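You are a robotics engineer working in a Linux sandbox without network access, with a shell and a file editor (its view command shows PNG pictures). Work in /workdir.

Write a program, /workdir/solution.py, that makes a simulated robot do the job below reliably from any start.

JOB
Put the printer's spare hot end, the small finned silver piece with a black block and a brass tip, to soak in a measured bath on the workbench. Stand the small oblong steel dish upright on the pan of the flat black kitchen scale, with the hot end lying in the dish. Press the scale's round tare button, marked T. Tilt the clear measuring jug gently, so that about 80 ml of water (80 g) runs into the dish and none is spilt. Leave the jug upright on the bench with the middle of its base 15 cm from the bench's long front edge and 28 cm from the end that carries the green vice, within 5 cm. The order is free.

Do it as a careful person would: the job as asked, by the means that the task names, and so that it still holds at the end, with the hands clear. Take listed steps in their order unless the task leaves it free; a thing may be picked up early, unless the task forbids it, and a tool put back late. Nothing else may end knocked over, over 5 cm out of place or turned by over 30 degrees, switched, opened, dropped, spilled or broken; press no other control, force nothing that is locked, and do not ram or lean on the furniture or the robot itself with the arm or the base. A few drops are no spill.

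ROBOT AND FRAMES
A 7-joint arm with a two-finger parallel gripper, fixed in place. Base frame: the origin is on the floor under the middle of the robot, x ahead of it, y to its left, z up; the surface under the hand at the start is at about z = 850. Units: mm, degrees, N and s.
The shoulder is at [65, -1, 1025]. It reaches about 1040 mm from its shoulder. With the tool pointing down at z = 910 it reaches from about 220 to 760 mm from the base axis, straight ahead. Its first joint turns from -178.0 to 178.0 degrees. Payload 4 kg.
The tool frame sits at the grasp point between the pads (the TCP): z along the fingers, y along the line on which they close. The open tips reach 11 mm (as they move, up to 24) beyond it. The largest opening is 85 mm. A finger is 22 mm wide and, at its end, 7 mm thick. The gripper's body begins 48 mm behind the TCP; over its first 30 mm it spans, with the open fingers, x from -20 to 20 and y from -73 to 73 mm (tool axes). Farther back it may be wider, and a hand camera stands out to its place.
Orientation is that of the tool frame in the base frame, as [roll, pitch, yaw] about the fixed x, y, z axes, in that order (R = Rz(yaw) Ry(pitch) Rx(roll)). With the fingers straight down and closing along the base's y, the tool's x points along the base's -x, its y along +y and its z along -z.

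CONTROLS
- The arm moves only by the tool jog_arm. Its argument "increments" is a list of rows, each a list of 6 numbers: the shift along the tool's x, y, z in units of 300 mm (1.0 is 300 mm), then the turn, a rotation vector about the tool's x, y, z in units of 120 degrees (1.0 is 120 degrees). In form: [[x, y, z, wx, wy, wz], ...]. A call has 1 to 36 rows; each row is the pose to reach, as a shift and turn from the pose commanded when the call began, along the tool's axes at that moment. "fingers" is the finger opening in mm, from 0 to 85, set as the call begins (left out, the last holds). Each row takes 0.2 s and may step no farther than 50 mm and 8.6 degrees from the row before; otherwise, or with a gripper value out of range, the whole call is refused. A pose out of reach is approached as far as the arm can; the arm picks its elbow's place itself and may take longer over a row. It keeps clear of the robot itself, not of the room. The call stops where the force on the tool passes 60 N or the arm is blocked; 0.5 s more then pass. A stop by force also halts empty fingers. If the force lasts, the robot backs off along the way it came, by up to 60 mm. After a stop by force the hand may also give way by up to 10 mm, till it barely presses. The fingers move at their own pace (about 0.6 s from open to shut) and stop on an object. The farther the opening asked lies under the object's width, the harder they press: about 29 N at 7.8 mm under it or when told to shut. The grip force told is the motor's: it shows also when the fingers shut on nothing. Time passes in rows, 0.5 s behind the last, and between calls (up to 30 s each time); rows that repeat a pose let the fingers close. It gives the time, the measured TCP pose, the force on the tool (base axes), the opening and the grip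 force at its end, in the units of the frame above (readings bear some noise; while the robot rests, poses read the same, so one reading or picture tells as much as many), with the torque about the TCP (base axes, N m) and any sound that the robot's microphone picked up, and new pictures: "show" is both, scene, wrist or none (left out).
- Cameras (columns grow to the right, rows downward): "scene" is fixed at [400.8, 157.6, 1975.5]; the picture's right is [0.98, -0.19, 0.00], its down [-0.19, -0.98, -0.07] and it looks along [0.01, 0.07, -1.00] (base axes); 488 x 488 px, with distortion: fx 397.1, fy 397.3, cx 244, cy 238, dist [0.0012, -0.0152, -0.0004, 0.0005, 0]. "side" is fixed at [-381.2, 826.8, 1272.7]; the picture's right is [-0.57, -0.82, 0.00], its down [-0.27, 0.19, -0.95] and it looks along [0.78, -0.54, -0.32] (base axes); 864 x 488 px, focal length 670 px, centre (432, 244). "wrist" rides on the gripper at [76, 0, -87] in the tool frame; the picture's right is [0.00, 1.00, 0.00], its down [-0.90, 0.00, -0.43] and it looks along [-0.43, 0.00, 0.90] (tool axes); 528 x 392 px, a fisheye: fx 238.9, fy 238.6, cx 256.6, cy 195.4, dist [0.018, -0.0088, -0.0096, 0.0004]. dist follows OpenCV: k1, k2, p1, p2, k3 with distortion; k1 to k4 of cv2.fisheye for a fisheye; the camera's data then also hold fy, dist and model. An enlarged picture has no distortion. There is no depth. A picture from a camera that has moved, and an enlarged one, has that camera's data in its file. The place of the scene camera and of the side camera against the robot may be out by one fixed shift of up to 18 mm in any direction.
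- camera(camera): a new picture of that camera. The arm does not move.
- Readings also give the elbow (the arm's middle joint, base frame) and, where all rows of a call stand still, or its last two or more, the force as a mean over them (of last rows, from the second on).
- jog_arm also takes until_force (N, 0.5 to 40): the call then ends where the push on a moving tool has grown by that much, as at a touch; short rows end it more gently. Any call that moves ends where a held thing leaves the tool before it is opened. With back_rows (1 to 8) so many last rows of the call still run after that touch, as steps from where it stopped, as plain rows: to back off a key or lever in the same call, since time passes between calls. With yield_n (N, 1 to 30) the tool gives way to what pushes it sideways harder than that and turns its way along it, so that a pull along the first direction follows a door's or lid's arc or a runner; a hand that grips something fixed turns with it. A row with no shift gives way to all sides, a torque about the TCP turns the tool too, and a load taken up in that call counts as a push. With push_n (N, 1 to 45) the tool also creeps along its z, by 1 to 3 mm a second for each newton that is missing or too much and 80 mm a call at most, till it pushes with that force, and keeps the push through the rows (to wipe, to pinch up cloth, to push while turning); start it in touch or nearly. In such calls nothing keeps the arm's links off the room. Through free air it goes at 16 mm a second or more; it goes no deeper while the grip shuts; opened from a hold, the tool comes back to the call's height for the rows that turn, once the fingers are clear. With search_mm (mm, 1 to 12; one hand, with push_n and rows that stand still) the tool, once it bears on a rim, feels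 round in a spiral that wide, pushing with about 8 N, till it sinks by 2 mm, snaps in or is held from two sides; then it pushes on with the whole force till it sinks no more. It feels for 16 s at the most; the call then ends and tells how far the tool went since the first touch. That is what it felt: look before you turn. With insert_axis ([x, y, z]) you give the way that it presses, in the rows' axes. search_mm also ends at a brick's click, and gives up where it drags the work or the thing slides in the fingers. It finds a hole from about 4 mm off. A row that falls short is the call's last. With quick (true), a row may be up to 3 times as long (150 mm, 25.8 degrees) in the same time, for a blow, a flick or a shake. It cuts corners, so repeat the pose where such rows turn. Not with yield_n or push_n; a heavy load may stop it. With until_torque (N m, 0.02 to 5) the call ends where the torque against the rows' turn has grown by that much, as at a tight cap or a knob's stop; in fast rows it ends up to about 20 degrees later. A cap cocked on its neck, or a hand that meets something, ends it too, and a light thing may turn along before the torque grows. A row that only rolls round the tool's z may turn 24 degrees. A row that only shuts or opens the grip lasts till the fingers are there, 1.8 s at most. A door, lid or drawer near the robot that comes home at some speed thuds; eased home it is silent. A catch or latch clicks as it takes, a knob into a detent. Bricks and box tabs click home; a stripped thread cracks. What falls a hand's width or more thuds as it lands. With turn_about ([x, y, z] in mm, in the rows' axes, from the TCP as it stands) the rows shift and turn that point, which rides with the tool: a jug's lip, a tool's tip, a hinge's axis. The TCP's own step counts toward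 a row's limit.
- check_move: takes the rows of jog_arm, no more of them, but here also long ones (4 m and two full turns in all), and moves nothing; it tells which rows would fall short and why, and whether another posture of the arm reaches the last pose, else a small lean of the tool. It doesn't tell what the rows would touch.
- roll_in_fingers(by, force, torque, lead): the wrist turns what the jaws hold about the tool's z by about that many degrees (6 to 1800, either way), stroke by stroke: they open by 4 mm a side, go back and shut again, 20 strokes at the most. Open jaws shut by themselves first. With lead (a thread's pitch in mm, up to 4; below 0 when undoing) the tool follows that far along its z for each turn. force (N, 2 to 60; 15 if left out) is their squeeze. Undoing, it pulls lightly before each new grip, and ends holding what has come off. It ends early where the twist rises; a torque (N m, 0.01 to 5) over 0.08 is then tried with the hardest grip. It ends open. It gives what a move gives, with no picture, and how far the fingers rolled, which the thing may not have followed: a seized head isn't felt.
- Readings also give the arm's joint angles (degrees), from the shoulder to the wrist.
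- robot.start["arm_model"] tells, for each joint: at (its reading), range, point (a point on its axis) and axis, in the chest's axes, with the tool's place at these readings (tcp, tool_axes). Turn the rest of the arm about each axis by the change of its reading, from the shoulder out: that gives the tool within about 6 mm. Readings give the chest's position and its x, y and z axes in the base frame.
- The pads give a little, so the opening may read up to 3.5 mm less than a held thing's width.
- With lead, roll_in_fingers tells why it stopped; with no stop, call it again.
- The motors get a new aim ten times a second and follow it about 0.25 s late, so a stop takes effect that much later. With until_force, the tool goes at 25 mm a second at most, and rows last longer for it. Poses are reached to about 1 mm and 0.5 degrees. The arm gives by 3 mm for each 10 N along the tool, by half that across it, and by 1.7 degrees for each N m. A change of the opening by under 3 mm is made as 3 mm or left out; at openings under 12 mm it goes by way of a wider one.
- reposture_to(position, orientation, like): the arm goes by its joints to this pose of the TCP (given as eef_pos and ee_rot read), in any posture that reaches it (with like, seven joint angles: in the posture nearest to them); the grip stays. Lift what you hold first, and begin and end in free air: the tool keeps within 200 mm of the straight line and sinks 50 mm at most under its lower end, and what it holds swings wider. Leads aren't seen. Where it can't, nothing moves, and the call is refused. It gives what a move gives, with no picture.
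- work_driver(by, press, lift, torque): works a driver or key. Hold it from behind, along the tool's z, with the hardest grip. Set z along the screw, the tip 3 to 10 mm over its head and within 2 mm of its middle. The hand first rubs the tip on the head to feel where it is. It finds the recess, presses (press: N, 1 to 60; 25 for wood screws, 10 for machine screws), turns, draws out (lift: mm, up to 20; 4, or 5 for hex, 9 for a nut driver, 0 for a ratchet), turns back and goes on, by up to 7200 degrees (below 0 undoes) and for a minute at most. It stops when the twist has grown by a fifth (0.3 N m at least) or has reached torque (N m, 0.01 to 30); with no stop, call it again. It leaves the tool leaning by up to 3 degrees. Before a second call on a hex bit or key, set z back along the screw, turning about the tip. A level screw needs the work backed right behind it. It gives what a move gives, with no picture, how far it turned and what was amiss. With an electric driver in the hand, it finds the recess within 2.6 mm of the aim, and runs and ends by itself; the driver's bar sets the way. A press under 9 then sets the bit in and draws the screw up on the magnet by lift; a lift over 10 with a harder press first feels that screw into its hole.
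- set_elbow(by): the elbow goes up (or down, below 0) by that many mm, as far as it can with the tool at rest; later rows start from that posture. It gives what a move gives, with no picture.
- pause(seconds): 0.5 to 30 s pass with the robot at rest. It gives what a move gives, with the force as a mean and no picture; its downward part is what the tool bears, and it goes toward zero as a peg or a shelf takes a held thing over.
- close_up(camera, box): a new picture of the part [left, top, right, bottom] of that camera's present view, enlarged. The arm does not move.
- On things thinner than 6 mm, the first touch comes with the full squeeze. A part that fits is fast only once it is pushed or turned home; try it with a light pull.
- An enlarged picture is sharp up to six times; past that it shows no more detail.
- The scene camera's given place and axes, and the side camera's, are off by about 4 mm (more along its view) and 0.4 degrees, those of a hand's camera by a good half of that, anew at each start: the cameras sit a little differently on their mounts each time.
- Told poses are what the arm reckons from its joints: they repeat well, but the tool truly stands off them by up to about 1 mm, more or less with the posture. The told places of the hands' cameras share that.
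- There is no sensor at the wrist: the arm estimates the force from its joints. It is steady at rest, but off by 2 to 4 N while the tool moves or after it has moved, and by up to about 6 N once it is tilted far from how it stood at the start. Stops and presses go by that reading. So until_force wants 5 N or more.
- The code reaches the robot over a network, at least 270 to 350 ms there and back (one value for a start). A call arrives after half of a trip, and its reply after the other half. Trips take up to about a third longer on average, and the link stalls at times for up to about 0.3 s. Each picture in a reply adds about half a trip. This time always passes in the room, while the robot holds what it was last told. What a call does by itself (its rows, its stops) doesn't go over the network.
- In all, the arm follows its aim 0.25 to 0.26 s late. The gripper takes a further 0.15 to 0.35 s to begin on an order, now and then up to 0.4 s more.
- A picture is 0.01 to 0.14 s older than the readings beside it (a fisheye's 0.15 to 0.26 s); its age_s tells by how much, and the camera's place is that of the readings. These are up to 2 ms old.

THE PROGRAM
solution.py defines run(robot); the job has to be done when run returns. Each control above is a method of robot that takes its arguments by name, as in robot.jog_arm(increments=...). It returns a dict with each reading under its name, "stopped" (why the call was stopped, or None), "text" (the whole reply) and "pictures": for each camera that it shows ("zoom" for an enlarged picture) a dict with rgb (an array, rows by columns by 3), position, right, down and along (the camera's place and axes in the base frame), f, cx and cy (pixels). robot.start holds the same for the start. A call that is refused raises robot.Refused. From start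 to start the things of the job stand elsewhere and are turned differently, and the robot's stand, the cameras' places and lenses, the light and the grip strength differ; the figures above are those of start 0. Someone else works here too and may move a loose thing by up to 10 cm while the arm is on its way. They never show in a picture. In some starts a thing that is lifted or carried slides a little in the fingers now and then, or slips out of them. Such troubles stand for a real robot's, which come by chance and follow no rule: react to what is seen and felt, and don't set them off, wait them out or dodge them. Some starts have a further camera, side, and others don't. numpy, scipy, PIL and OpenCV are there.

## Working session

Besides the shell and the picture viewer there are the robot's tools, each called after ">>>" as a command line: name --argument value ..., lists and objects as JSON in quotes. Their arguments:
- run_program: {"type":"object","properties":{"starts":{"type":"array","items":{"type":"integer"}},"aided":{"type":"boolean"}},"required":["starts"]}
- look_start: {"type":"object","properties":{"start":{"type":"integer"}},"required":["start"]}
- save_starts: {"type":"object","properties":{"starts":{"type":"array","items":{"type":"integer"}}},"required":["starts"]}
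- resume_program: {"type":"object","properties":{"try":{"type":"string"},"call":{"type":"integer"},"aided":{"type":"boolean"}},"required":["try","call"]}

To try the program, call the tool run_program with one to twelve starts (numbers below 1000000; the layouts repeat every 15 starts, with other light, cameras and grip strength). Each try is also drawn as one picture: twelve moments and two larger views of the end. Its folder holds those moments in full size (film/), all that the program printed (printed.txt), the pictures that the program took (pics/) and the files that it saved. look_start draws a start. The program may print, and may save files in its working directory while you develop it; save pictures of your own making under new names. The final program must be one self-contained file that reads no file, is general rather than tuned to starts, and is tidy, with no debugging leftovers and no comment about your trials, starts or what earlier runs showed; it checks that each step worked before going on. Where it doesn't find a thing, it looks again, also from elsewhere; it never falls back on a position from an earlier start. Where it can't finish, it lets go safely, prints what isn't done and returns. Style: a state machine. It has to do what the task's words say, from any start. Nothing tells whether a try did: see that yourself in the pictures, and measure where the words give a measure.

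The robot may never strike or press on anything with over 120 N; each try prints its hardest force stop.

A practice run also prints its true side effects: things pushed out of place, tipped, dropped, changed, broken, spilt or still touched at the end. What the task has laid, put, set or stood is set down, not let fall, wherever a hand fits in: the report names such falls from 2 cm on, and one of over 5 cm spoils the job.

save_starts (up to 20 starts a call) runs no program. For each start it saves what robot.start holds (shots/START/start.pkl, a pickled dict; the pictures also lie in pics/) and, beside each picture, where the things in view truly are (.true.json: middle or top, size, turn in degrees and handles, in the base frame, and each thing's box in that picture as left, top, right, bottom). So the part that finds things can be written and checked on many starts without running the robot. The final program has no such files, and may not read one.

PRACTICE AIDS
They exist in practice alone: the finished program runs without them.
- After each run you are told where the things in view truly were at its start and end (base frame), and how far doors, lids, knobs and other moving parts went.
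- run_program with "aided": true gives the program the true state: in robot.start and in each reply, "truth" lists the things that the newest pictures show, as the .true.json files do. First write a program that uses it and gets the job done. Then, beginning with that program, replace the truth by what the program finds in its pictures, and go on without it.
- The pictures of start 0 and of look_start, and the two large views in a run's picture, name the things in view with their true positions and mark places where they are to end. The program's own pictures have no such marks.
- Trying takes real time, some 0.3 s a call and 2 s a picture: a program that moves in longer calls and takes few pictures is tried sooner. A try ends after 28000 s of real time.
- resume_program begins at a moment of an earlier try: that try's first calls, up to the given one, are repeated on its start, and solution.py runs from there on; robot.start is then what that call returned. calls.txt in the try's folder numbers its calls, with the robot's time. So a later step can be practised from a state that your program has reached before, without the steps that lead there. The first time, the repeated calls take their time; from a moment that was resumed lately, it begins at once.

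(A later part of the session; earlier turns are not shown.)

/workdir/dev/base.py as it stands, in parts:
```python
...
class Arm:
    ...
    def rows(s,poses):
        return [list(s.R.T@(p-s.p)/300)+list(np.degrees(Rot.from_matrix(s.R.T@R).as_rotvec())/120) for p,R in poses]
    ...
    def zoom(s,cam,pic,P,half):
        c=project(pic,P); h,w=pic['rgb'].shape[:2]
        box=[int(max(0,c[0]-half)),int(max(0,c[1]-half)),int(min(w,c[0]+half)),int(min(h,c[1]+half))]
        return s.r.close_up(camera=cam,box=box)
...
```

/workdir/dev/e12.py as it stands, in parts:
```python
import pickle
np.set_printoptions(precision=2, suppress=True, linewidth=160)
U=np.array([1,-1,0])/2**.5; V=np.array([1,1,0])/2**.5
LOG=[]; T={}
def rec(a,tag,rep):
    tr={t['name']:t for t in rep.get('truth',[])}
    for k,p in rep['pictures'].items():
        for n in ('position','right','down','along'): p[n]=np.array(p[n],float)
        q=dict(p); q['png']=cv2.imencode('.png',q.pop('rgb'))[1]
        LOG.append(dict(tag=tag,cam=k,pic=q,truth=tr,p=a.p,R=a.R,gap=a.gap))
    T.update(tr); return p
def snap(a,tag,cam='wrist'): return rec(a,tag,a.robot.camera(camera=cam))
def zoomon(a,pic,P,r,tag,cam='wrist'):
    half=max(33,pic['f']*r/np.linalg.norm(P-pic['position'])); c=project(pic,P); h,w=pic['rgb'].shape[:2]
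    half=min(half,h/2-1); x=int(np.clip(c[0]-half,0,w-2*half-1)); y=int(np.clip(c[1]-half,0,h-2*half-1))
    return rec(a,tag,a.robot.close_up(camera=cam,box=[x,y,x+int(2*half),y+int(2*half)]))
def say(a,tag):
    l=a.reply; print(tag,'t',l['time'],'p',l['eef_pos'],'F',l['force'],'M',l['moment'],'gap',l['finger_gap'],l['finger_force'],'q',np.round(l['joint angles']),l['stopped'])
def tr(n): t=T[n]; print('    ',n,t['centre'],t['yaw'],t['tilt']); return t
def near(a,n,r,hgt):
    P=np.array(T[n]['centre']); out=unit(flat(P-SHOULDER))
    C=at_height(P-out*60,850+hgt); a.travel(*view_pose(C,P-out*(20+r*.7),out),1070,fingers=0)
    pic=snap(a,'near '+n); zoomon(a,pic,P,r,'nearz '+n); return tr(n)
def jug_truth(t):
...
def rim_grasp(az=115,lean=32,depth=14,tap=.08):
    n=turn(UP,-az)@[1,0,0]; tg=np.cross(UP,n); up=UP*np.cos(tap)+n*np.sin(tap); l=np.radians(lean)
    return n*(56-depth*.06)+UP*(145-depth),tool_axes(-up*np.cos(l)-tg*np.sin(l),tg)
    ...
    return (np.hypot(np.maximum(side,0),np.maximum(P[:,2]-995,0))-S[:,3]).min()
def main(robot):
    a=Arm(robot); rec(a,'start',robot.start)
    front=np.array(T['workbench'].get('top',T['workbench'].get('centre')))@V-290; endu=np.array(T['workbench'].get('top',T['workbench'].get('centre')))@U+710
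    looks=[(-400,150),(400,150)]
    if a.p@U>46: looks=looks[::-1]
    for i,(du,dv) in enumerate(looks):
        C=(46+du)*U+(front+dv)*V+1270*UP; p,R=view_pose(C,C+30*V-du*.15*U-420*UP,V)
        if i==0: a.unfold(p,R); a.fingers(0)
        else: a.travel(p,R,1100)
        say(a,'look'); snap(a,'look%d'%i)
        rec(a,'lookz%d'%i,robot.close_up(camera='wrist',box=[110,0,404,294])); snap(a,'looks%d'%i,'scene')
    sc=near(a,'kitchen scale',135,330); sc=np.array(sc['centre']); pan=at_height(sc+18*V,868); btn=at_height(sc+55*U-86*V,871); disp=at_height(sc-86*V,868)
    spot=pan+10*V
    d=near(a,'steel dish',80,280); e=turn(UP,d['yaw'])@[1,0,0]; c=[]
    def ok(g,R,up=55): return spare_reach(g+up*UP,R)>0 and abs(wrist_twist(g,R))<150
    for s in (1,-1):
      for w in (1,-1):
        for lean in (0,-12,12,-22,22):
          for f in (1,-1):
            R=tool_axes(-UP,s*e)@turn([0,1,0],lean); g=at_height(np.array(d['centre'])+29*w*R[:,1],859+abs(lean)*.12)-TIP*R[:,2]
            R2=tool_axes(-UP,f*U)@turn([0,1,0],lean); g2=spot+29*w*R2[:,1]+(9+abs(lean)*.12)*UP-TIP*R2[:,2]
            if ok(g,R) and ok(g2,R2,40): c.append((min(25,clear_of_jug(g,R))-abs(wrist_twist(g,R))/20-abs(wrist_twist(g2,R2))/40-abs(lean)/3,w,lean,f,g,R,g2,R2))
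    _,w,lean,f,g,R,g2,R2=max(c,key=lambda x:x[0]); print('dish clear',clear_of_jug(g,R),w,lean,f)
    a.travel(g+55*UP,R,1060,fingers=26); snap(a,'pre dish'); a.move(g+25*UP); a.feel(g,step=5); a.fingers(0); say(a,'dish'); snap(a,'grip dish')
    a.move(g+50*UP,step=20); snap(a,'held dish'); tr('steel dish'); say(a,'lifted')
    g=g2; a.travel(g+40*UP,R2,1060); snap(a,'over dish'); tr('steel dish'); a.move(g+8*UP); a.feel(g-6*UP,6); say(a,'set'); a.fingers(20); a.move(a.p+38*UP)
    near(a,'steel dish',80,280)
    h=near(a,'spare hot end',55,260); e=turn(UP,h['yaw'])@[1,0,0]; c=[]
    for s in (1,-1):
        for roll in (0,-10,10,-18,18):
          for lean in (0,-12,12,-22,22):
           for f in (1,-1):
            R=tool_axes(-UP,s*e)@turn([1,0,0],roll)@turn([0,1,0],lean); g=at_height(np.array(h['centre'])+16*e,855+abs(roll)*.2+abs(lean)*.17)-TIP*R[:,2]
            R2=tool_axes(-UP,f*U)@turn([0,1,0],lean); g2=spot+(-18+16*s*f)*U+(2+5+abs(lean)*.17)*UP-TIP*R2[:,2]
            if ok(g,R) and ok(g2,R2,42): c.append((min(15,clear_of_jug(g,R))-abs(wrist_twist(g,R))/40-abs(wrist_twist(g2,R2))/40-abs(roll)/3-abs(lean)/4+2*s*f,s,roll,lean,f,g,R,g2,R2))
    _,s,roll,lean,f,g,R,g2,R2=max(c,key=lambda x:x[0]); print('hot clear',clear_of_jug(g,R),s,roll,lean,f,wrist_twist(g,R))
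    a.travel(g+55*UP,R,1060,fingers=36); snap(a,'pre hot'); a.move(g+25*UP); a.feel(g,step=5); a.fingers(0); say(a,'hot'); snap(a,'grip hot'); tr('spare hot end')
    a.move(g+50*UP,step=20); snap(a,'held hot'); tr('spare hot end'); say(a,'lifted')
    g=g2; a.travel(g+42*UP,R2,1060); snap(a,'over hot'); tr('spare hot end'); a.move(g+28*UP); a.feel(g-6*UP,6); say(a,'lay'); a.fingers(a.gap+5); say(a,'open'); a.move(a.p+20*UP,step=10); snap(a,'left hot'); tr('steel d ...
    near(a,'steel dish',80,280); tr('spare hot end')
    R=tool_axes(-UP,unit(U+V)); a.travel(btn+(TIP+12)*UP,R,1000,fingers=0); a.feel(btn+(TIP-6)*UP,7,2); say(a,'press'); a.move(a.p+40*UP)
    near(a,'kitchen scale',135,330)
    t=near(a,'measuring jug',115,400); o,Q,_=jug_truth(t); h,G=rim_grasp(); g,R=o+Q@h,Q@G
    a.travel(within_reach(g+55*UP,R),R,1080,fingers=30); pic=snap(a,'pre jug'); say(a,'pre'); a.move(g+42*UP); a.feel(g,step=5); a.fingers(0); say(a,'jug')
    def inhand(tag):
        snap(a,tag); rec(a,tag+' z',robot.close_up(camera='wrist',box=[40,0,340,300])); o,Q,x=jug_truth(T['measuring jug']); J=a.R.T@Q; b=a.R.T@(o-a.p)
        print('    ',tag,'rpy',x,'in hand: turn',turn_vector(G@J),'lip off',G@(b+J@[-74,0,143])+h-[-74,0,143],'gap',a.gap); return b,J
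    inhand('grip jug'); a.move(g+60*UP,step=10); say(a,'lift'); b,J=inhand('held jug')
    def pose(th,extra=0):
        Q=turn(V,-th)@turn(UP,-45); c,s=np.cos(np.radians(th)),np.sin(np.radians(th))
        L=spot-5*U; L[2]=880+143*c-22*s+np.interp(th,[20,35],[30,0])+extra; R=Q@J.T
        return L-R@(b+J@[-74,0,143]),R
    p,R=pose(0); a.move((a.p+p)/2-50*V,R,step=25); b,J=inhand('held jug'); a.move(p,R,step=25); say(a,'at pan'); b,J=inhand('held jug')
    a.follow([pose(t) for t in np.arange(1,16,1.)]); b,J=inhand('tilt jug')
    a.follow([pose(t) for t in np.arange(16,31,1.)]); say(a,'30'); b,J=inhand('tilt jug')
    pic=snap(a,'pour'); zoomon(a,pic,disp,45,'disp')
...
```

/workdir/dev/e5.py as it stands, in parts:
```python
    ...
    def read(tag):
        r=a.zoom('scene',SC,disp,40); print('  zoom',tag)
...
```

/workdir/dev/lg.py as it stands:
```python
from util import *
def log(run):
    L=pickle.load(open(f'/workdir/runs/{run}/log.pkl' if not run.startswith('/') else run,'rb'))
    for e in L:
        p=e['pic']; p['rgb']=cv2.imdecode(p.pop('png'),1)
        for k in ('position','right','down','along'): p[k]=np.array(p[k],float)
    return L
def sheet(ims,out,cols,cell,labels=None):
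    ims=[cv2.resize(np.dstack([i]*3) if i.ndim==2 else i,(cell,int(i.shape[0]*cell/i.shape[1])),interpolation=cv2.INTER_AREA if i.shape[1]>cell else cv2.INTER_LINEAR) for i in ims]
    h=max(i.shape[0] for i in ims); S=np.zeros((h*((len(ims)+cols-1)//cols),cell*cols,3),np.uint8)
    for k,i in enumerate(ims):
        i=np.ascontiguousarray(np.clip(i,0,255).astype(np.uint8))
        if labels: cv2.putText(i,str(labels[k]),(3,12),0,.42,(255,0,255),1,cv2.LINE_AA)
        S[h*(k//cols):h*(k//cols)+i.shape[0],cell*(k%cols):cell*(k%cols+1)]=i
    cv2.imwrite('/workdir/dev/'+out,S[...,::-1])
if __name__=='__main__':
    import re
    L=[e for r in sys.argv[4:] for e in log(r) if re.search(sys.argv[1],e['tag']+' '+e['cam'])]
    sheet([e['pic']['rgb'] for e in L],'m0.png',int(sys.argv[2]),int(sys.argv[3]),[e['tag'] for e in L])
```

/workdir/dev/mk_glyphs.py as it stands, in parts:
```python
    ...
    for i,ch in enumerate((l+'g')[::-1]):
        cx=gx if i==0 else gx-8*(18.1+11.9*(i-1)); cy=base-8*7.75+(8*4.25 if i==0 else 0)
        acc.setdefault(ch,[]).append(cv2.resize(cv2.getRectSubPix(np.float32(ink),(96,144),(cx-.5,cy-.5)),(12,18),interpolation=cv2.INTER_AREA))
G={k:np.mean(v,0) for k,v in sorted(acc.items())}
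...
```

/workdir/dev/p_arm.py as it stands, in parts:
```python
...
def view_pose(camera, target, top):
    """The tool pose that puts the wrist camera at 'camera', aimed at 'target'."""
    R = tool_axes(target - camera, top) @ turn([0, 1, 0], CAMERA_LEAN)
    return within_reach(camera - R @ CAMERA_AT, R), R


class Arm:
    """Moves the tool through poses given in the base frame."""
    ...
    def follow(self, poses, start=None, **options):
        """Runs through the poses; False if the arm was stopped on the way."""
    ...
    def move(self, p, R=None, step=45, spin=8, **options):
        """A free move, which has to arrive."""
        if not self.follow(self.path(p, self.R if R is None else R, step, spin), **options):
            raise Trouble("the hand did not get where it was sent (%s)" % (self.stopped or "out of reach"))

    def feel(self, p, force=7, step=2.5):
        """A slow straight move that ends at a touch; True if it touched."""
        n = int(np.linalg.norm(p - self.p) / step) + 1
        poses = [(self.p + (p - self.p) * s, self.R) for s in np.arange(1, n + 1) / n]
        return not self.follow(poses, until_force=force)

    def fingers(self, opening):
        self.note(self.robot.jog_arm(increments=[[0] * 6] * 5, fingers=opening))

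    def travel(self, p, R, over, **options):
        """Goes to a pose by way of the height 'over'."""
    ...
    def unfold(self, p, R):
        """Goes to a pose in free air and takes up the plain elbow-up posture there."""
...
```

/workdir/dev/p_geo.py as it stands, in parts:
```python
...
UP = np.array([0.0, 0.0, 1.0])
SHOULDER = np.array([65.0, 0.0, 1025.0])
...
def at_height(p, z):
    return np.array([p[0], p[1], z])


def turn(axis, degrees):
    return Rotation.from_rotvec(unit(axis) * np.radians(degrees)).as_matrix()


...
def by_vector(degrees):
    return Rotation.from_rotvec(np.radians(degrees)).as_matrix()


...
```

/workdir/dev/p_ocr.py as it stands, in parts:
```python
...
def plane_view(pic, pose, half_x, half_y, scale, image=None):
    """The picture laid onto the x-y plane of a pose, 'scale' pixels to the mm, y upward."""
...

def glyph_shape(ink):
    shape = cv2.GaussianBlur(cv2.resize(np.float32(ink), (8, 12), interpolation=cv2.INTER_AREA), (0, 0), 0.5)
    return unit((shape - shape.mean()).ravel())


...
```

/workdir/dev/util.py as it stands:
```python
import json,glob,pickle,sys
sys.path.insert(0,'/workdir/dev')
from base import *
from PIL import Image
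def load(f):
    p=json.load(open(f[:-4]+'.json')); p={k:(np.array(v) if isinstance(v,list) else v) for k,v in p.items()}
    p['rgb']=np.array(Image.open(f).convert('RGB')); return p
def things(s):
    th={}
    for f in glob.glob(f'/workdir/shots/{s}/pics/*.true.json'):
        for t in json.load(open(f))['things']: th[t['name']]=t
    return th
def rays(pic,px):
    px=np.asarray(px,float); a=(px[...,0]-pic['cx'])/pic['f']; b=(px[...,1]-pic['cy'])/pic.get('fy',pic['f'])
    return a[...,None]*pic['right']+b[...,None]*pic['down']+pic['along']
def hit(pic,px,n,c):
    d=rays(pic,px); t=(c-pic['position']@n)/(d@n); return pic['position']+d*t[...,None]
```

View /workdir/dev/m0.png

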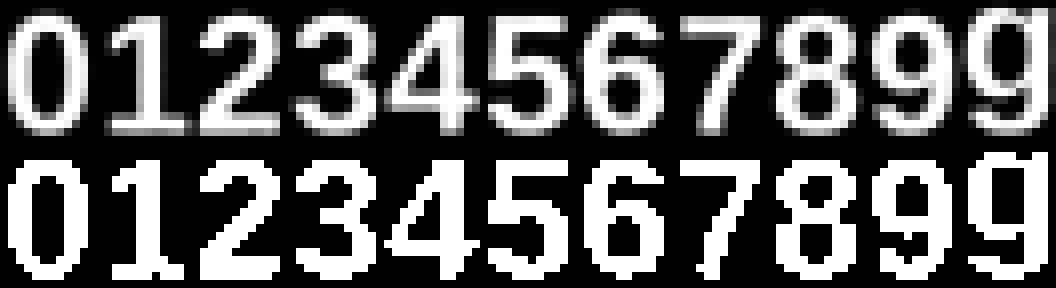

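```bash
cd /workdir/dev; sed -i 's/cy=base-8\*7.75+(8\*4.25 if i==0 else 0)/cy=base-8*7.4+(8*3.8 if i==0 else 0)/; s/(96,144)/(96,120)/; s/(12,18)/(12,15)/; s/11.9\*(i-1)/11.8*(i-1)/' mk_glyphs.py; python mk_glyphs.py | grep '^    "' > glyphs.txt; cat glyphs.txt
python - <<'EOF'
s=open('/workdir/dev/p_ocr.py').read()
head=s[:s.index('def glyph_shape')]
body='''# The display's letters, 12 x 15 mm: one hexadecimal number for each row of dots.
LETTERS = {
'''+open('/workdir/dev/glyphs.txt').read()+'''}


def letter_image(rows):
    dots = np.float32([[int(bit) for bit in format(int(row, 16), "012b")] for row in rows.split()])
    return cv2.GaussianBlur(np.kron(np.pad(1 - dots, 1, constant_values=1), np.ones((2, 2), np.float32)), (0, 0), 1.3)


LETTER_IMAGES = {letter: letter_image(rows) for letter, rows in LETTERS.items()}


def read_display(pic, pose, slack=10):
    """The grams shown by the display near this pose and its true middle, or None if unreadable."""
    half_x, half_y = 42 + slack, 16 + slack
    view = plane_view(pic, pose, half_x, half_y, 4)[..., 1].astype(np.float32)
    grey = cv2.GaussianBlur(cv2.resize(view, None, fx=0.5, fy=0.5, interpolation=cv2.INTER_AREA), (0, 0), 0.7)
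    match = {letter: cv2.matchTemplate(grey, image, cv2.TM_CCOEFF_NORMED) for letter, image in LETTER_IMAGES.items()}
    _, best, _, (col, row) = cv2.minMaxLoc(match["g"][10:-2, 64:])
    if best < 0.72:
        return None
    col, row, digits = col + 64, row + 10, ""
    letter_g = grey[row:row + 34, col:col + 28]
    ink, paper = np.percentile(letter_g, [5, 95])
    for place in range(3):
        left, top = int(round(col - 36.2 - 23.6 * place)), row - 8
        if left < 3:
            return None
        ranked = sorted((match[d][top - 2:top + 3, left - 3:left + 4].max(), d) for d in "0123456789")
        darkest, brightest = np.percentile(grey[top + 5:top + 30, left + 6:left + 23], [3, 97])
        if digits and brightest - darkest < 0.3 * (paper - ink) and darkest > (ink + paper) / 2:
            break
        if ranked[-1][0] < 0.75 or ranked[-1][0] - ranked[-2][0] < 0.025:
            return None
        digits = ranked[-1][1] + digits
    x, y = (col + 14) / 2 - half_x - 1.5 - 5.9 * len(digits), half_y - (row + 17) / 2 + 1.9
    return int(digits), pose[0] + pose[1] @ [x, y, 0]
'''
open('/workdir/dev/p_ocr.py','w').write(head+body)
EOF
cat > t_ocr.py <<'EOF'
from lg import *
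exec(open('p_geo.py').read()+open('p_ocr.py').read())
def scale_pose(c): return at_height(np.array(c)-86*V,868),turn(UP,-45)
S=[]
for f,l in zip([69,71,74,76,78,81,83,85],['4','8','18','33','50','70','90','93']): S.append((load(f'/workdir/runs/013_start11/pics/0{f}_zoom.png'),scale_pose([228,629,0]),l))
for f in sorted(glob.glob('/workdir/runs/008_start10/pics/*zoom.png')): S.append((load(f),scale_pose([193,664,0]),'?'))
for e in log('016_start5'):
    if e['tag'] in('disp','pour','over hot','left hot','nearz kitchen scale','over dish','look0','lookz0'): S.append((e['pic'],scale_pose([193,664,0]),e['tag']))
for pic,pose,l in S:
    r=read_display(pic,pose,35); print(l,r and (r[0],pose[1].T@(r[1]-pose[0])))
EOF
python t_ocr.py; tail -5 ../runs/016_start5/calls.txt
```

```text
    "0": "0f0 3f8 39c 70e 70e 70e 70e 70e 70e 70e 70e 30c 39c 1f8 0f0",
    "1": "070 1f0 3f0 370 070 070 070 070 070 070 070 070 070 3fe 3fe",
    "2": "1f8 3fc 79c 70e 00e 01c 01c 038 0f0 1e0 3c0 780 7fc 7fe 7fe",
    "3": "1f0 3fc 79e 70e 00e 01c 078 0f8 03c 00e 00e 70e 79e 3fc 0f0",
    "4": "03c 03c 07c 0fc 0dc 19c 39c 31c 61c 61c fff 7fe 01c 01c 018",
    "5": "3fc 3fe 380 300 700 778 7fc 79e 00e 00e 00e 70e 79e 3fc 0f0",
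    "6": "0f8 1fc 39c 700 700 730 7fc 7be 70e 70e 70e 70e 3dc 1fc 0f0",
    "7": "7fe 7fe 7fe 00c 01c 018 038 070 070 0e0 0e0 0e0 0c0 1c0 1c0",
    "8": "1f8 3fc 79e 70e 70e 30c 1f8 1f8 38e 70e 70e 70e 70e 3fc 0f8",
    "9": "1f0 3fc 79c 70e 70e 70e 70e 79e 3fe 0ce 00e 30c 79c 3f8 1f0",
    "g": "3e6 39e 70e 70e 70e 70e 70e 70e 71e 3fe 1ee 00e 30e 39c 1f8",
4 (4, array([-13.9, -14.1,   0. ]))
8 (8, array([-13.4, -14.1,   0. ]))
18 None
33 None
50 None
70 None
90 None
93 None
? None
? None
? None
? None
? None
? (149, array([ 25.8, -12.1,   0. ]))
? (149, array([ 23.3, -11.6,   0. ]))
? None
look0 (0, array([3.1, 4.4, 0. ]))
lookz0 (0, array([3.6, 3.9, 0. ]))
nearz kitchen scale (0, array([1.6, 3.4, 0. ]))
over dish None
over hot None
left hot None
nearz kitchen scale (0, array([1.6, 3.4, 0. ]))
pour (0, array([ 4.1, -1.1,  0. ]))
disp None
107 216.5 s jog_arm
108 216.9 s camera
109 217.5 s close_up
110 218.1 s camera
111 218.6 s close_up
```

```bash
cd /workdir/dev; sed 's/^    if best < 0.72:/    print("   g",best)\n&/; s/^        if digits and brightest/        print("      ",[(round(float(a),2),b) for a,b in ranked[-3:]],darkest,brightest,ink,paper)\n&/' p_ocr.py > /tmp/p_ocr_dbg.py; sed 's#p_ocr.py#/tmp/p_ocr_dbg.py#' t_ocr.py > t_ocr2.py; python t_ocr2.py | head -90
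```

```text
   g 0.9109647274017334
       [(0.49, '0'), (0.52, '1'), (0.96, '4')] 19.62636085510254 168.49731872558593 23.855232524871827 175.98632354736327
       [(-0.16, '4'), (-0.15, '7'), (-0.11, '2')] 155.68954162597657 163.28404541015624 23.855232524871827 175.98632354736327
4 (4, array([-13.9, -14.1,   0. ]))
   g 0.9256442189216614
       [(0.77, '3'), (0.8, '6'), (0.95, '8')] 19.19647186279297 168.05850830078126 23.82364978790283 176.52024841308594
       [(-0.17, '1'), (-0.13, '7'), (-0.11, '2')] 154.42191345214843 163.55761596679687 23.82364978790283 176.52024841308594
8 (8, array([-13.4, -14.1,   0. ]))
   g 0.9336237907409668
       [(0.78, '3'), (0.8, '6'), (0.95, '8')] 18.934229888916015 169.9692138671875 23.656242752075194 178.3606414794922
       [(0.57, '4'), (0.62, '3'), (0.94, '1')] 18.545460205078125 166.11578735351563 23.656242752075194 178.3606414794922
       [(0.07, '0'), (0.09, '6'), (0.09, '2')] 8.091589370451396e-06 162.47574462890626 23.656242752075194 178.3606414794922
18 None
   g 0.9330202341079712
       [(0.71, '9'), (0.8, '8'), (0.94, '3')] 19.000285339355468 170.13739624023438 23.609927940368653 178.14041595458983
       [(0.71, '9'), (0.81, '8'), (0.93, '3')] 17.92886535644531 167.26287475585937 23.609927940368653 178.14041595458983
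       [(0.07, '0'), (0.09, '6'), (0.09, '2')] 8.045675131143067e-06 160.76065307617188 23.609927940368653 178.14041595458983
33 None
   g 0.9327980875968933
       [(0.79, '6'), (0.82, '9'), (0.95, '0')] 19.569599838256835 167.99745544433594 23.78287363052368 178.2256721496582
       [(0.74, '8'), (0.81, '6'), (0.93, '5')] 18.67622459411621 166.2315594482422 23.78287363052368 178.2256721496582
       [(0.07, '0'), (0.09, '6'), (0.09, '2')] 8.043962552619628e-06 160.38739440917968 23.78287363052368 178.2256721496582
50 None
   g 0.9337804913520813
       [(0.8, '6'), (0.83, '9'), (0.96, '0')] 19.41109893798828 168.67756103515626 24.108743572235106 177.77586212158204
       [(0.52, '1'), (0.61, '2'), (0.93, '7')] 18.462662048339844 166.07062683105468 24.108743572235106 177.77586212158204
       [(0.07, '0'), (0.09, '6'), (0.09, '2')] 8.044133483053879e-06 158.8031457519531 24.108743572235106 177.77586212158204
70 None
   g 0.933051586151123
       [(0.79, '6'), (0.82, '9'), (0.95, '0')] 19.202112884521483 167.22679138183594 23.934845638275146 177.7497703552246
       [(0.75, '8'), (0.81, '0'), (0.94, '9')] 17.545003509521486 165.2849572753906 23.934845638275146 177.7497703552246
       [(0.07, '0'), (0.09, '6'), (0.1, '2')] 7.882558566052462e-06 158.74714904785156 23.934845638275146 177.7497703552246
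90 None
   g 0.9330810904502869
       [(0.71, '9'), (0.8, '8'), (0.94, '3')] 20.268770217895508 170.99493347167967 23.5421501159668 178.25286102294922
       [(0.75, '8'), (0.81, '0'), (0.94, '9')] 17.292785415649416 165.82687744140625 23.5421501159668 178.25286102294922
       [(0.07, '0'), (0.09, '6'), (0.09, '2')] 8.050093583733537e-06 159.96063659667968 23.5421501159668 178.25286102294922
93 None
   g 0.9194849133491516
       [(0.72, '9'), (0.83, '8'), (0.96, '3')] 29.337431716918946 145.6070745849609 30.92707977294922 158.2902702331543
       [(0.63, '7'), (0.71, '3'), (0.94, '2')] 29.656969604492186 144.61750549316406 30.92707977294922 158.2902702331543
       [(-0.02, '9'), (0.04, '6'), (0.05, '0')] 47.8690119934082 145.1880206298828 30.92707977294922 158.2902702331543
? None
   g 0.9196175336837769
       [(0.83, '8'), (0.83, '5'), (0.95, '6')] 29.536661224365233 147.4654278564453 31.037611770629884 157.5255599975586
       [(0.75, '8'), (0.83, '6'), (0.95, '5')] 29.564821395874024 143.5527618408203 31.037611770629884 157.5255599975586
       [(-0.02, '9'), (0.04, '6'), (0.05, '0')] 47.72902633666992 143.75732360839842 31.037611770629884 157.5255599975586
? None
   g 0.9186855554580688
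       [(0.48, '6'), (0.57, '1'), (0.95, '4')] 29.572041091918944 146.23564575195311 31.173394680023193 157.526456451416
       [(0.76, '8'), (0.82, '0'), (0.96, '9')] 28.606157150268555 144.7039892578125 31.173394680023193 157.526456451416
       [(-0.02, '8'), (0.04, '6'), (0.05, '0')] 46.879995880126955 142.2724658203125 31.173394680023193 157.526456451416
? None
   g 0.9087539315223694
       [(0.62, '8'), (0.68, '3'), (0.87, '2')] 30.62760055541992 147.40623596191406 32.81623859405518 157.8373291015625
       [(0.59, '7'), (0.62, '3'), (0.75, '2')] 30.538813552856446 144.37733764648436 32.81623859405518 157.8373291015625
       [(0.59, '3'), (0.63, '4'), (0.66, '1')] 30.40735870361328 142.21353149414062 32.81623859405518 157.8373291015625
? None
   g 0.9090708494186401
       [(0.75, '0'), (0.79, '6'), (0.87, '8')] 31.161637268066407 148.54789794921874 32.68149757385254 157.5651626586914
       [(0.4, '3'), (0.42, '8'), (0.76, '4')] 31.837008514404296 144.7821514892578 32.68149757385254 157.5651626586914
       [(0.58, '3'), (0.63, '4'), (0.66, '1')] 30.199205474853514 142.44973205566407 32.68149757385254 157.5651626586914
? None
   g 0.8473379611968994
       [(0.69, '8'), (0.75, '0'), (0.85, '9')] 95.64606811523437 140.14271057128906 94.8069911956787 145.20770950317382
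       [(0.38, '6'), (0.38, '8'), (0.84, '4')] 95.39406341552734 136.58197814941406 94.8069911956787 145.20770950317382
       [(0.61, '3'), (0.62, '4'), (0.87, '1')] 92.4520327758789 134.3257635498047 94.8069911956787 145.20770950317382
? (149, array([ 25.8, -12.1,   0. ]))
   g 0.9262728095054626
       [(0.68, '8'), (0.77, '0'), (0.87, '9')] 95.01126159667969 138.95382385253907 97.05593605041504 145.4495086669922
       [(0.42, '0'), (0.45, '8'), (0.84, '4')] 95.37870819091796 135.83541381835937 97.05593605041504 145.4495086669922
       [(0.6, '3'), (0.61, '4'), (0.81, '1')] 95.29866638183594 134.52416625976562 97.05593605041504 145.4495086669922
? (149, array([ 23.3, -11.6,   0. ]))
   g 0.9091216325759888
       [(0.73, '6'), (0.74, '9'), (0.86, '0')] 96.1302798461914 140.55805541992189 95.80011711120605 144.96081924438477
       [(0.63, '8'), (0.7, '6'), (0.76, '5')] 96.22767517089844 136.60094604492187 95.80011711120605 144.96081924438477
       [(0.6, '3'), (0.62, '4'), (0.7, '1')] 95.60563537597656 135.0072979736328 95.80011711120605 144.96081924438477
? None
   g 0.8831043839454651
       [(0.76, '6'), (0.77, '9'), (0.87, '0')] 138.07648132324218 199.89935729980468 137.94808502197264 208.8245933532715
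       [(-0.16, '9'), (-0.13, '7'), (-0.13, '0')] 207.93254821777344 219.5496112060547 137.94808502197264 208.8245933532715
look0 (0, array([3.1, 4.4, 0. ]))
   g 0.9322399497032166
       [(0.8, '6'), (0.85, '9'), (0.97, '0')] 98.12714080810547 183.59028076171876 99.39252052307128 183.1411064147949
       [(-0.08, '4'), (-0.07, '6'), (-0.06, '1')] 177.3409033203125 181.93729370117188 99.39252052307128 183.1411064147949
lookz0 (0, array([3.6, 3.9, 0. ]))
   g 0.903880774974823
       [(0.81, '9'), (0.82, '6'), (0.95, '0')] 99.59161682128907 176.72413513183594 100.91894035339355 177.13873825073242
       [(0.05, '6'), (0.09, '1'), (0.13, '2')] 168.3049578857422 175.4209033203125 100.91894035339355 177.13873825073242
nearz kitchen scale (0, array([1.6, 3.4, 0. ]))Exception ignored on flushing sys.stdout:
BrokenPipeError: [Errno 32] Broken pipe
```

```bash
cd /workdir/dev; python - <<'EOF'
s=open('/workdir/dev/p_ocr.py').read()
a=s.index('    col, row, digits =')
s=s[:a]+'''    col, row = col + 64, row + 10
    ink, paper = np.percentile(grey[row:row + 34, col:col + 28], [5, 95])
    digits, left, top = "", col - 36, row - 8
    while len(digits) < 3:
        if left < 3:
            return None
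        darkest, brightest = np.percentile(grey[top + 5:top + 30, left + 14:left + 23], [3, 97])
        if digits and brightest - darkest < 0.3 * (paper - ink) and darkest > (ink + paper) / 2:
            break
        near = np.array([match[d][top - 2:top + 3, left - 3:left + 4] for d in "0123456789"])
        second, first = np.sort(near.max(axis=(1, 2)))[-2:]
        if first < 0.75 or first - second < 0.025:
            return None
        digit, _, shift = np.unravel_index(near.argmax(), near.shape)
        digits, left = str(digit) + digits, left + shift - 3 - 23
    x, y = (col + 14) / 2 - half_x - 1.5 - 5.9 * len(digits), half_y - (row + 17) / 2 + 1.9
    return int(digits), pose[0] + pose[1] @ [x, y, 0]
'''
open('/workdir/dev/p_ocr.py','w').write(s)
EOF
python t_ocr.py;  sed 's/^    if best < 0.72:/    print("   g",best,col,row)\n&/' p_ocr.py > /tmp/p_ocr_dbg.py; python t_ocr2.py | tail -4
```

```text
4 (4, array([-13.9, -14.1,   0. ]))
8 (8, array([-13.4, -14.1,   0. ]))
18 (18, array([-13.8, -14.1,   0. ]))
33 (33, array([-13.8, -14.1,   0. ]))
50 (50, array([-13.8, -14.1,   0. ]))
70 (70, array([-13.8, -14.1,   0. ]))
90 (90, array([-13.8, -14.1,   0. ]))
93 (93, array([-13.8, -14.1,   0. ]))
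? (23, array([ 31.2, -13.1,   0. ]))
? (56, array([ 31.2, -13.1,   0. ]))
? (94, array([ 31.2, -13.1,   0. ]))
? (122, array([ 29.3, -13.1,   0. ]))
? (148, array([ 29.3, -13.1,   0. ]))
? (149, array([ 25.8, -12.1,   0. ]))
? (149, array([ 23.3, -11.6,   0. ]))
? (150, array([ 20.3, -10.6,   0. ]))
look0 (0, array([3.1, 4.4, 0. ]))
lookz0 (0, array([3.6, 3.9, 0. ]))
nearz kitchen scale (0, array([1.6, 3.4, 0. ]))
over dish None
over hot (60, array([-1.8,  1.4,  0. ]))
left hot (90, array([-1.8,  1.9,  0. ]))
nearz kitchen scale (0, array([1.6, 3.4, 0. ]))
pour (0, array([ 4.1, -1.1,  0. ]))
disp None
   g 0.9475893378257751 99 81
pour (0, array([ 4.1, -1.1,  0. ]))
   g 1.0 209 68
disp None
```

```bash
cd /workdir/dev; python - <<'EOF'
s=open('/workdir/dev/p_ocr.py').read()
s=s.replace('''    match = {letter''','''    grey[::2] += 1      # a perfectly even patch would match anything
    match = {letter''')
open('/workdir/dev/p_ocr.py','w').write(s)
s=open('e12.py').read()
head=s[:s.index('def main(')]
open('e_head.py','w').write(head)
open('e13.py','w').write('''
def main(robot):
    a=Arm(robot); w=snap(a,'w'); mount={k:a.R.T@(w[k]-(a.p if k=='position' else 0)) for k in ('position','right','down','along')}
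    def cam(): return dict(w,**{k:a.R@v+(a.p if k=='position' else 0) for k,v in mount.items()})
    sc=np.array([193,664,868.]); spot=sc+28*V; dpose=(sc-86*V,turn(UP,-45))
    h,G=rim_grasp(); J=G.T@by_vector([0,1,0]); b=-G.T@h
    def pose(th,extra=0):
        Q=turn(V,-th)@turn(UP,-45); c,s=np.cos(np.radians(th)),np.sin(np.radians(th))
        L=spot-5*U; L[2]=880+143*c-22*s+np.interp(th,[20,35],[30,0])+extra; R=Q@J.T
        return L-R@(b+J@[-74,0,143]),R
    def read():
        z=zoomon(a,cam(),dpose[0],50,'disp'); r=read_display(z,dpose); return r and r[0]
    th=30; a.move(*pose(th)); m=0; q=0; t0=a.reply['time']; step=1.5
    while th<60:
        a.follow([pose(th+step*k/2) for k in (1,2)],start=pose(th)); th+=step
        t=a.reply['time']; r=read()
        if r is None: print('unread',th); step=0; continue
        q=(r-m)/(t-t0); m,t0=r,t
        print('th %.2f t %.1f m %d q %.1f'%(th,t,m,q),T['measuring jug']['tilt'])
        if m+q*2.1+.7>=79.5: break
        step=1.5 if m<2 else np.clip((87-m-4*q)/22*.5,-1,.9)
    a.follow([pose(th-k) for k in (1.5,4,6.5,8,9,9.5)],start=pose(th)); th-=9.5
    for i in range(2): robot.pause(seconds=1); print(read())
    say(a,'end'); snap(a,'w'); 
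    a.follow([pose(x) for x in np.linspace(th,0,20)]); a.move(a.p-60*V+60*U); snap(a,'w')
    s=snap(a,'s','scene'); zoomon(a,s,spot,170,'sz','scene')
def run(robot):
    try: main(robot)
    finally: pickle.dump(LOG,open('log.pkl','wb'))
''')
EOF
python t_ocr.py | tail -2; cat p_geo.py p_arm.py p_ocr.py e_head.py e13.py > ../solution.py
```

```text
pour (0, array([ 4.1, -1.1,  0. ]))
disp (0, array([ 3.6, -1.6,  0. ]))
```

>>> resume_program --try "runs/016_start5" --call 107 --aided true

```text
start 5: the program ran to its end; ended at 260 s after 39 calls; force stops 0; side effects: water jug is still touched; picture: runs/017_start5/film.png
truly, at the start (base frame, mm): spare hot end middle [501.0, 273.0, 861.0], turned -60.0 degrees; steel dish middle [587.0, 340.0, 864.0], turned -139.0 degrees; kitchen scale tare button middle [171.0, 564.0, 869.0], slid to -0.0 (shut 0.0, open 2.0); measuring jug middle [650.0, 226.0, 922.0], turned -45.0 degrees; workbench top [368.0, 382.0, 850.0], turned -135.0 degrees; kitchen scale pan top [206.0, 677.0, 868.0], turned -45.0 degrees; green circuit board middle [311.0, 502.0, 858.0], turned -135.0 degrees; blue circuit board middle [364.0, 449.0, 858.0], turned -125.0 degrees
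truly, at the end (base frame, mm): spare hot end middle [200.0, 696.0, 883.0], turned 135.0 degrees; steel dish middle [213.0, 685.0, 882.0], turned 135.0 degrees; kitchen scale tare button middle [171.0, 564.0, 869.0], slid to -0.0 (shut 0.0, open 2.0); measuring jug middle [269.0, 547.0, 978.0], turned -44.0 degrees; workbench top [368.0, 382.0, 850.0], turned -135.0 degrees; kitchen scale pan top [206.0, 677.0, 868.0], turned -45.0 degrees; small bolt middle [237.0, 527.0, 854.0], turned -5.0 degrees; small bolt middle [226.0, 490.0, 854.0], turned -115.0 degrees; green circuit board middle [311.0, 502.0, 858.0], turned -135.0 degrees; black wire end middle [282.0, 446.0, 851.0], turned -35.0 degrees; kitchen scale middle [193.0, 664.0, 859.0], turned -45.0 degrees; half printed block middle [350.0, 591.0, 858.0], turned -108.0 degrees; hot plate dial middle [353.0, 658.0, 880.0], turned to 0.0 degrees (shut 0.0, open 220.0); blue circuit board middle [364.0, 449.0, 858.0], turned -125.0 degrees; solder paste tin middle [404.0, 586.0, 858.0], turned -45.0 degrees; yellow wire end middle [406.0, 520.0, 851.0], turned -25.0 degrees
truly, parts that move: kitchen scale tare button slides from 0 (shut) to 2 (open) mm: -0 at the start, -0 to 2 on the way, -0 at the end; dryer dial turns from 0 (shut) to 270 (open) degrees: 0 at the start, 0 to 0 on the way, 0 at the end; bath dial turns from 0 (shut) to 120 (open) degrees: 0 at the start, 0 to 0 on the way, 0 at the end; hot plate dial turns from 0 (shut) to 220 (open) degrees: 0 at the start, 0 to 0 on the way, 0 at the end; soldering dial turns from 0 (shut) to 220 (open) degrees: 0 at the start, 0 to 0 on the way, 0 at the end; sprung charger contact slides from 0 (shut) to 5 (open) mm: -0 at the start, -0 to -0 on the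 way, -0 at the end; dryer lid turns from 0 (shut) to 100 (open) degrees: -0 at the start, -0 to -0 on the way, -0 at the end
th 31.50 t 219.5 m 0 q 0.0 32
th 33.00 t 221.6 m 0 q 0.0 33
th 34.50 t 223.5 m 0 q 0.0 34
th 36.00 t 225.5 m 0 q 0.0 33
th 37.50 t 227.4 m 0 q 0.0 34
th 39.00 t 229.3 m 0 q 0.0 36
th 40.50 t 231.2 m 0 q 0.0 37
th 42.00 t 233.1 m 9 q 4.7 38
th 42.90 t 234.9 m 23 q 7.8 39
th 43.65 t 236.9 m 37 q 7.0 40
th 44.15 t 239.4 m 44 q 2.8 41
th 44.87 t 241.3 m 51 q 3.7 41
th 45.35 t 244.0 m 72 q 7.8 42
77
77
end t 246.7 p [206.2, 619.3, 1001.4] F [1.2, 0.0, -7.9] M [0.01, 0.9, 0.07] gap 7.9 20.9 q [ 103.   45.   42.   58.  -13.   74. -134.] None
```

```bash
cd /workdir/dev; python lg.py '^(w|sz) ' 2 640 017_start5
```

```text
(no output)
```

View /workdir/dev/m0.png

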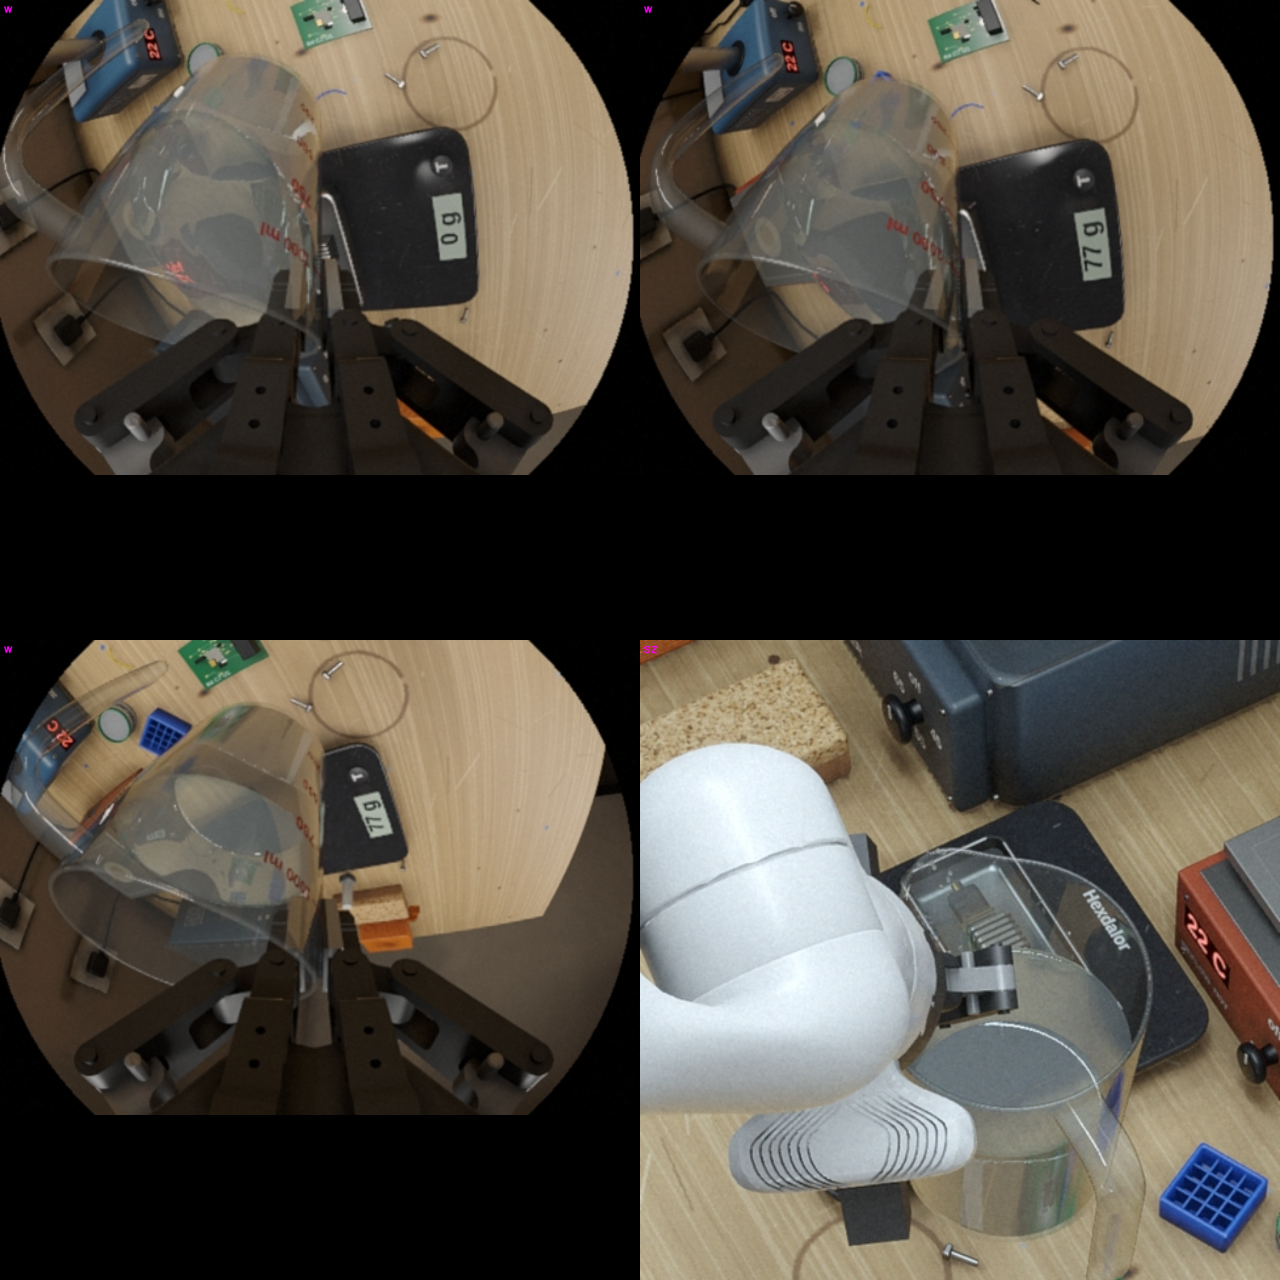

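```bash
cd /workdir; ls -l --time-style=+%T runs/017_start5/pics/*.png | awk '{print $6,$7}' | sed 's#runs/017_start5/pics/##' | tr '\n' ' '; echo; ls -l --time-style=+%T runs/017_start5 runs/016_start5| awk '{print $6,$7}' | tr '\n' ' '; echo;  ls -l --time-style=+%T runs/016_start5/pics/*.png | awk '{print $6,$7}' | sed 's#runs/016_start5/pics/##' | tr '\n' ' '; echo; for r in runs/003* runs/014*; do ls -ld --time-style=+%T $r/solution.py $r/film.png | awk '{print $6,$7}' | tr '\n' ' '; echo; done
```

```text
00:00:00 133_wrist.png 00:00:00 137_zoom.png 00:00:00 139_zoom.png 00:00:00 141_zoom.png 00:00:00 143_zoom.png 00:00:00 145_zoom.png 00:00:00 148_zoom.png 00:00:00 150_zoom.png 00:00:00 152_zoom.png 00:00:00 154_zoom.png 00:00:00 156_zoom.png 00:00:00 158_zoom.png 00:00:00 161_zoom.png 00:00:00 163_zoom.png 00:00:00 166_zoom.png 00:00:00 168_zoom.png 00:00:00 169_wrist.png 00:00:00 173_wrist.png 00:00:00 174_scene.png 00:00:00 175_zoom.png 
    00:00:00 calls.txt 15:42:44 film 00:00:00 film.png 15:42:07 log.pkl 15:42:07 pics 15:41:59 printed.txt 15:36:24 solution.py       00:00:00 calls.txt 16:01:25 film 00:00:00 film.png 16:00:39 log.pkl 16:00:39 pics 15:59:52 printed.txt 15:45:28 solution.py 
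00:00:00 000_scene.png 00:00:00 000_side.png 00:00:00 000_wrist.png 00:00:00 005_wrist.png 00:00:00 006_zoom.png 00:00:00 007_scene.png 00:00:00 013_wrist.png 00:00:00 014_zoom.png 00:00:00 015_scene.png 00:00:00 019_wrist.png 00:00:00 020_zoom.png 00:00:00 024_wrist.png 00:00:00 025_zoom.png 00:00:00 030_wrist.png 00:00:00 035_wrist.png 00:00:00 037_wrist.png 00:00:00 043_wrist.png 00:00:00 053_wrist.png 00:00:00 054_zoom.png 00:00:00 059_wrist.png 00:00:00 060_zoom.png 00:00:00 065_wrist.png 00:00:00 070_wrist.png 00:00:00 072_wrist.png 00:00:00 080_wrist.png 00:00:00 087_wrist.png 00:00:00 094_wrist.png 00:00:00 095_zoom.png 00:00:00 104_wrist.png 00:00:00 105_zoom.png 00:00:00 107_wrist.png 00:00:00 108_zoom.png 00:00:00 112_wrist.png 00:00:00 116_wrist.png 00:00:00 117_zoom.png 00:00:00 120_wrist.png 00:00:00 121_zoom.png 00:00:00 123_wrist.png 00:00:00 124_zoom.png 00:00:00 127_wrist.png 00:00:00 128_zoom.png 00:00:00 130_wrist.png 00:00:00 131_zoom.png 00:00:00 133_wrist.png 00:00:00 134_zoom.png 00:00:00 136_wrist.png 00:00:00 137_zoom.png 
00:00:00 runs/003_start15/film.png 13:56:03 runs/003_start15/solution.py 
00:00:00 runs/003_start2/film.png 13:56:25 runs/003_start2/solution.py 
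00:00:00 runs/003_start5/film.png 13:56:03 runs/003_start5/solution.py 
00:00:00 runs/003_start6/film.png 13:56:04 runs/003_start6/solution.py 
00:00:00 runs/003_start8/film.png 13:56:24 runs/003_start8/solution.py 
00:00:00 runs/003_start9/film.png 13:56:01 runs/003_start9/solution.py 
00:00:00 runs/014_start0/film.png 15:28:14 runs/014_start0/solution.py 
00:00:00 runs/014_start3/film.png 15:28:16 runs/014_start3/solution.py 
```

```bash
cd /workdir/dev; python - <<'EOF'
s=open('e12.py').read()
a=s.index("    looks=[(-400"); b=s.index("    sc=near(")
s=s[:a]+'''    looks=[32,-12,-50]
    if a.p@U>46: looks=looks[::-1]
    for i,az in enumerate(looks):
        out=turn(UP,az)@V; C=at_height(SHOULDER+540*out,1260); p,R=view_pose(C,C-57*out-410*UP,out)
        if i==0: a.unfold(p,R); a.fingers(0)
        else: a.travel(p,R,1100)
        say(a,'look'); snap(a,'look%d'%i)
        rec(a,'lookz%d'%i,robot.close_up(camera='wrist',box=[110,0,404,294]))
'''+s[b:]
s=s.replace("import pickle\n","import pickle\nOUT=open('out.txt','w')\ndef print(*a): OUT.write(' '.join(map(str,a))+'\\n'); OUT.flush()\n")
s=s.replace("    T.update(tr); return p","""    for n,t in tr.items():
        if n in T and 'centre' in t and np.linalg.norm(np.array(t['centre'])-T[n]['centre'])>6 and t['centre'][2]-T[n]['centre'][2]<3 and n not in ('small bolt',) and not tag.startswith(('held','tilt','over','left')): print('MOVED',tag,n,T[n]['centre'],T[n]['yaw'],t['centre'],t['yaw'])
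    T.update(tr); return p""")
s=s.replace("; snap(a,'grip dish')","").replace("; snap(a,'grip hot')","").replace("    near(a,'steel dish',80,280)\n","")
s=s.replace("    near(a,'kitchen scale',135,330)\n","    snap(a,'tared')\n")
s=s.replace("pic=snap(a,'near '+n); zoomon","pic=snap(a,'near '+n); P=np.array(T[n]['centre']); zoomon")
s=s.replace("rec(a,tag+' z',robot.close_up(camera='wrist',box=[40,0,340,300]));","rec(a,tag+' z',robot.close_up(camera='wrist',box=[95,35,295,235]));")
s=s.replace("a.move((a.p+p)/2-50*V,R,step=25); b,J=inhand('held jug'); a.move","a.move((a.p+p)/2-50*V,R,step=25); a.move")
a=s.index("    a.follow([pose(t) for t in np.arange(1,16"); b=s.index("def run(")
s=s[:a]+'''    a.follow([pose(t) for t in np.arange(2,31,2.)]); say(a,'30'); inhand('tilt jug')
    a.follow([pose(t) for t in np.arange(28,-1,-2.)])
    goal=at_height((endu-280)*U+(front+150)*V,850); R=turn(UP,-45)@J.T; g=goal-R@b
    a.move(a.p-70*V+70*U,step=25); a.move(g+55*UP,R,step=28); b,J=inhand('held jug'); R=turn(UP,-45)@J.T; g=goal-R@b
    a.move(g+12*UP,R,step=15); a.feel(g-10*UP,6,2); say(a,'down'); a.fingers(30); a.move(a.p+55*UP,step=15); snap(a,'left jug'); tr('measuring jug'); print(goal)
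'''+s[b:]
s=s.replace("    try: main(robot)\n","    try: main(robot)\n    except Trouble as e: print(e)\n")
open('e14.py','w').write(s)
EOF
cat p_geo.py p_arm.py e14.py > ../solution.py
```

```text
(no output)
```

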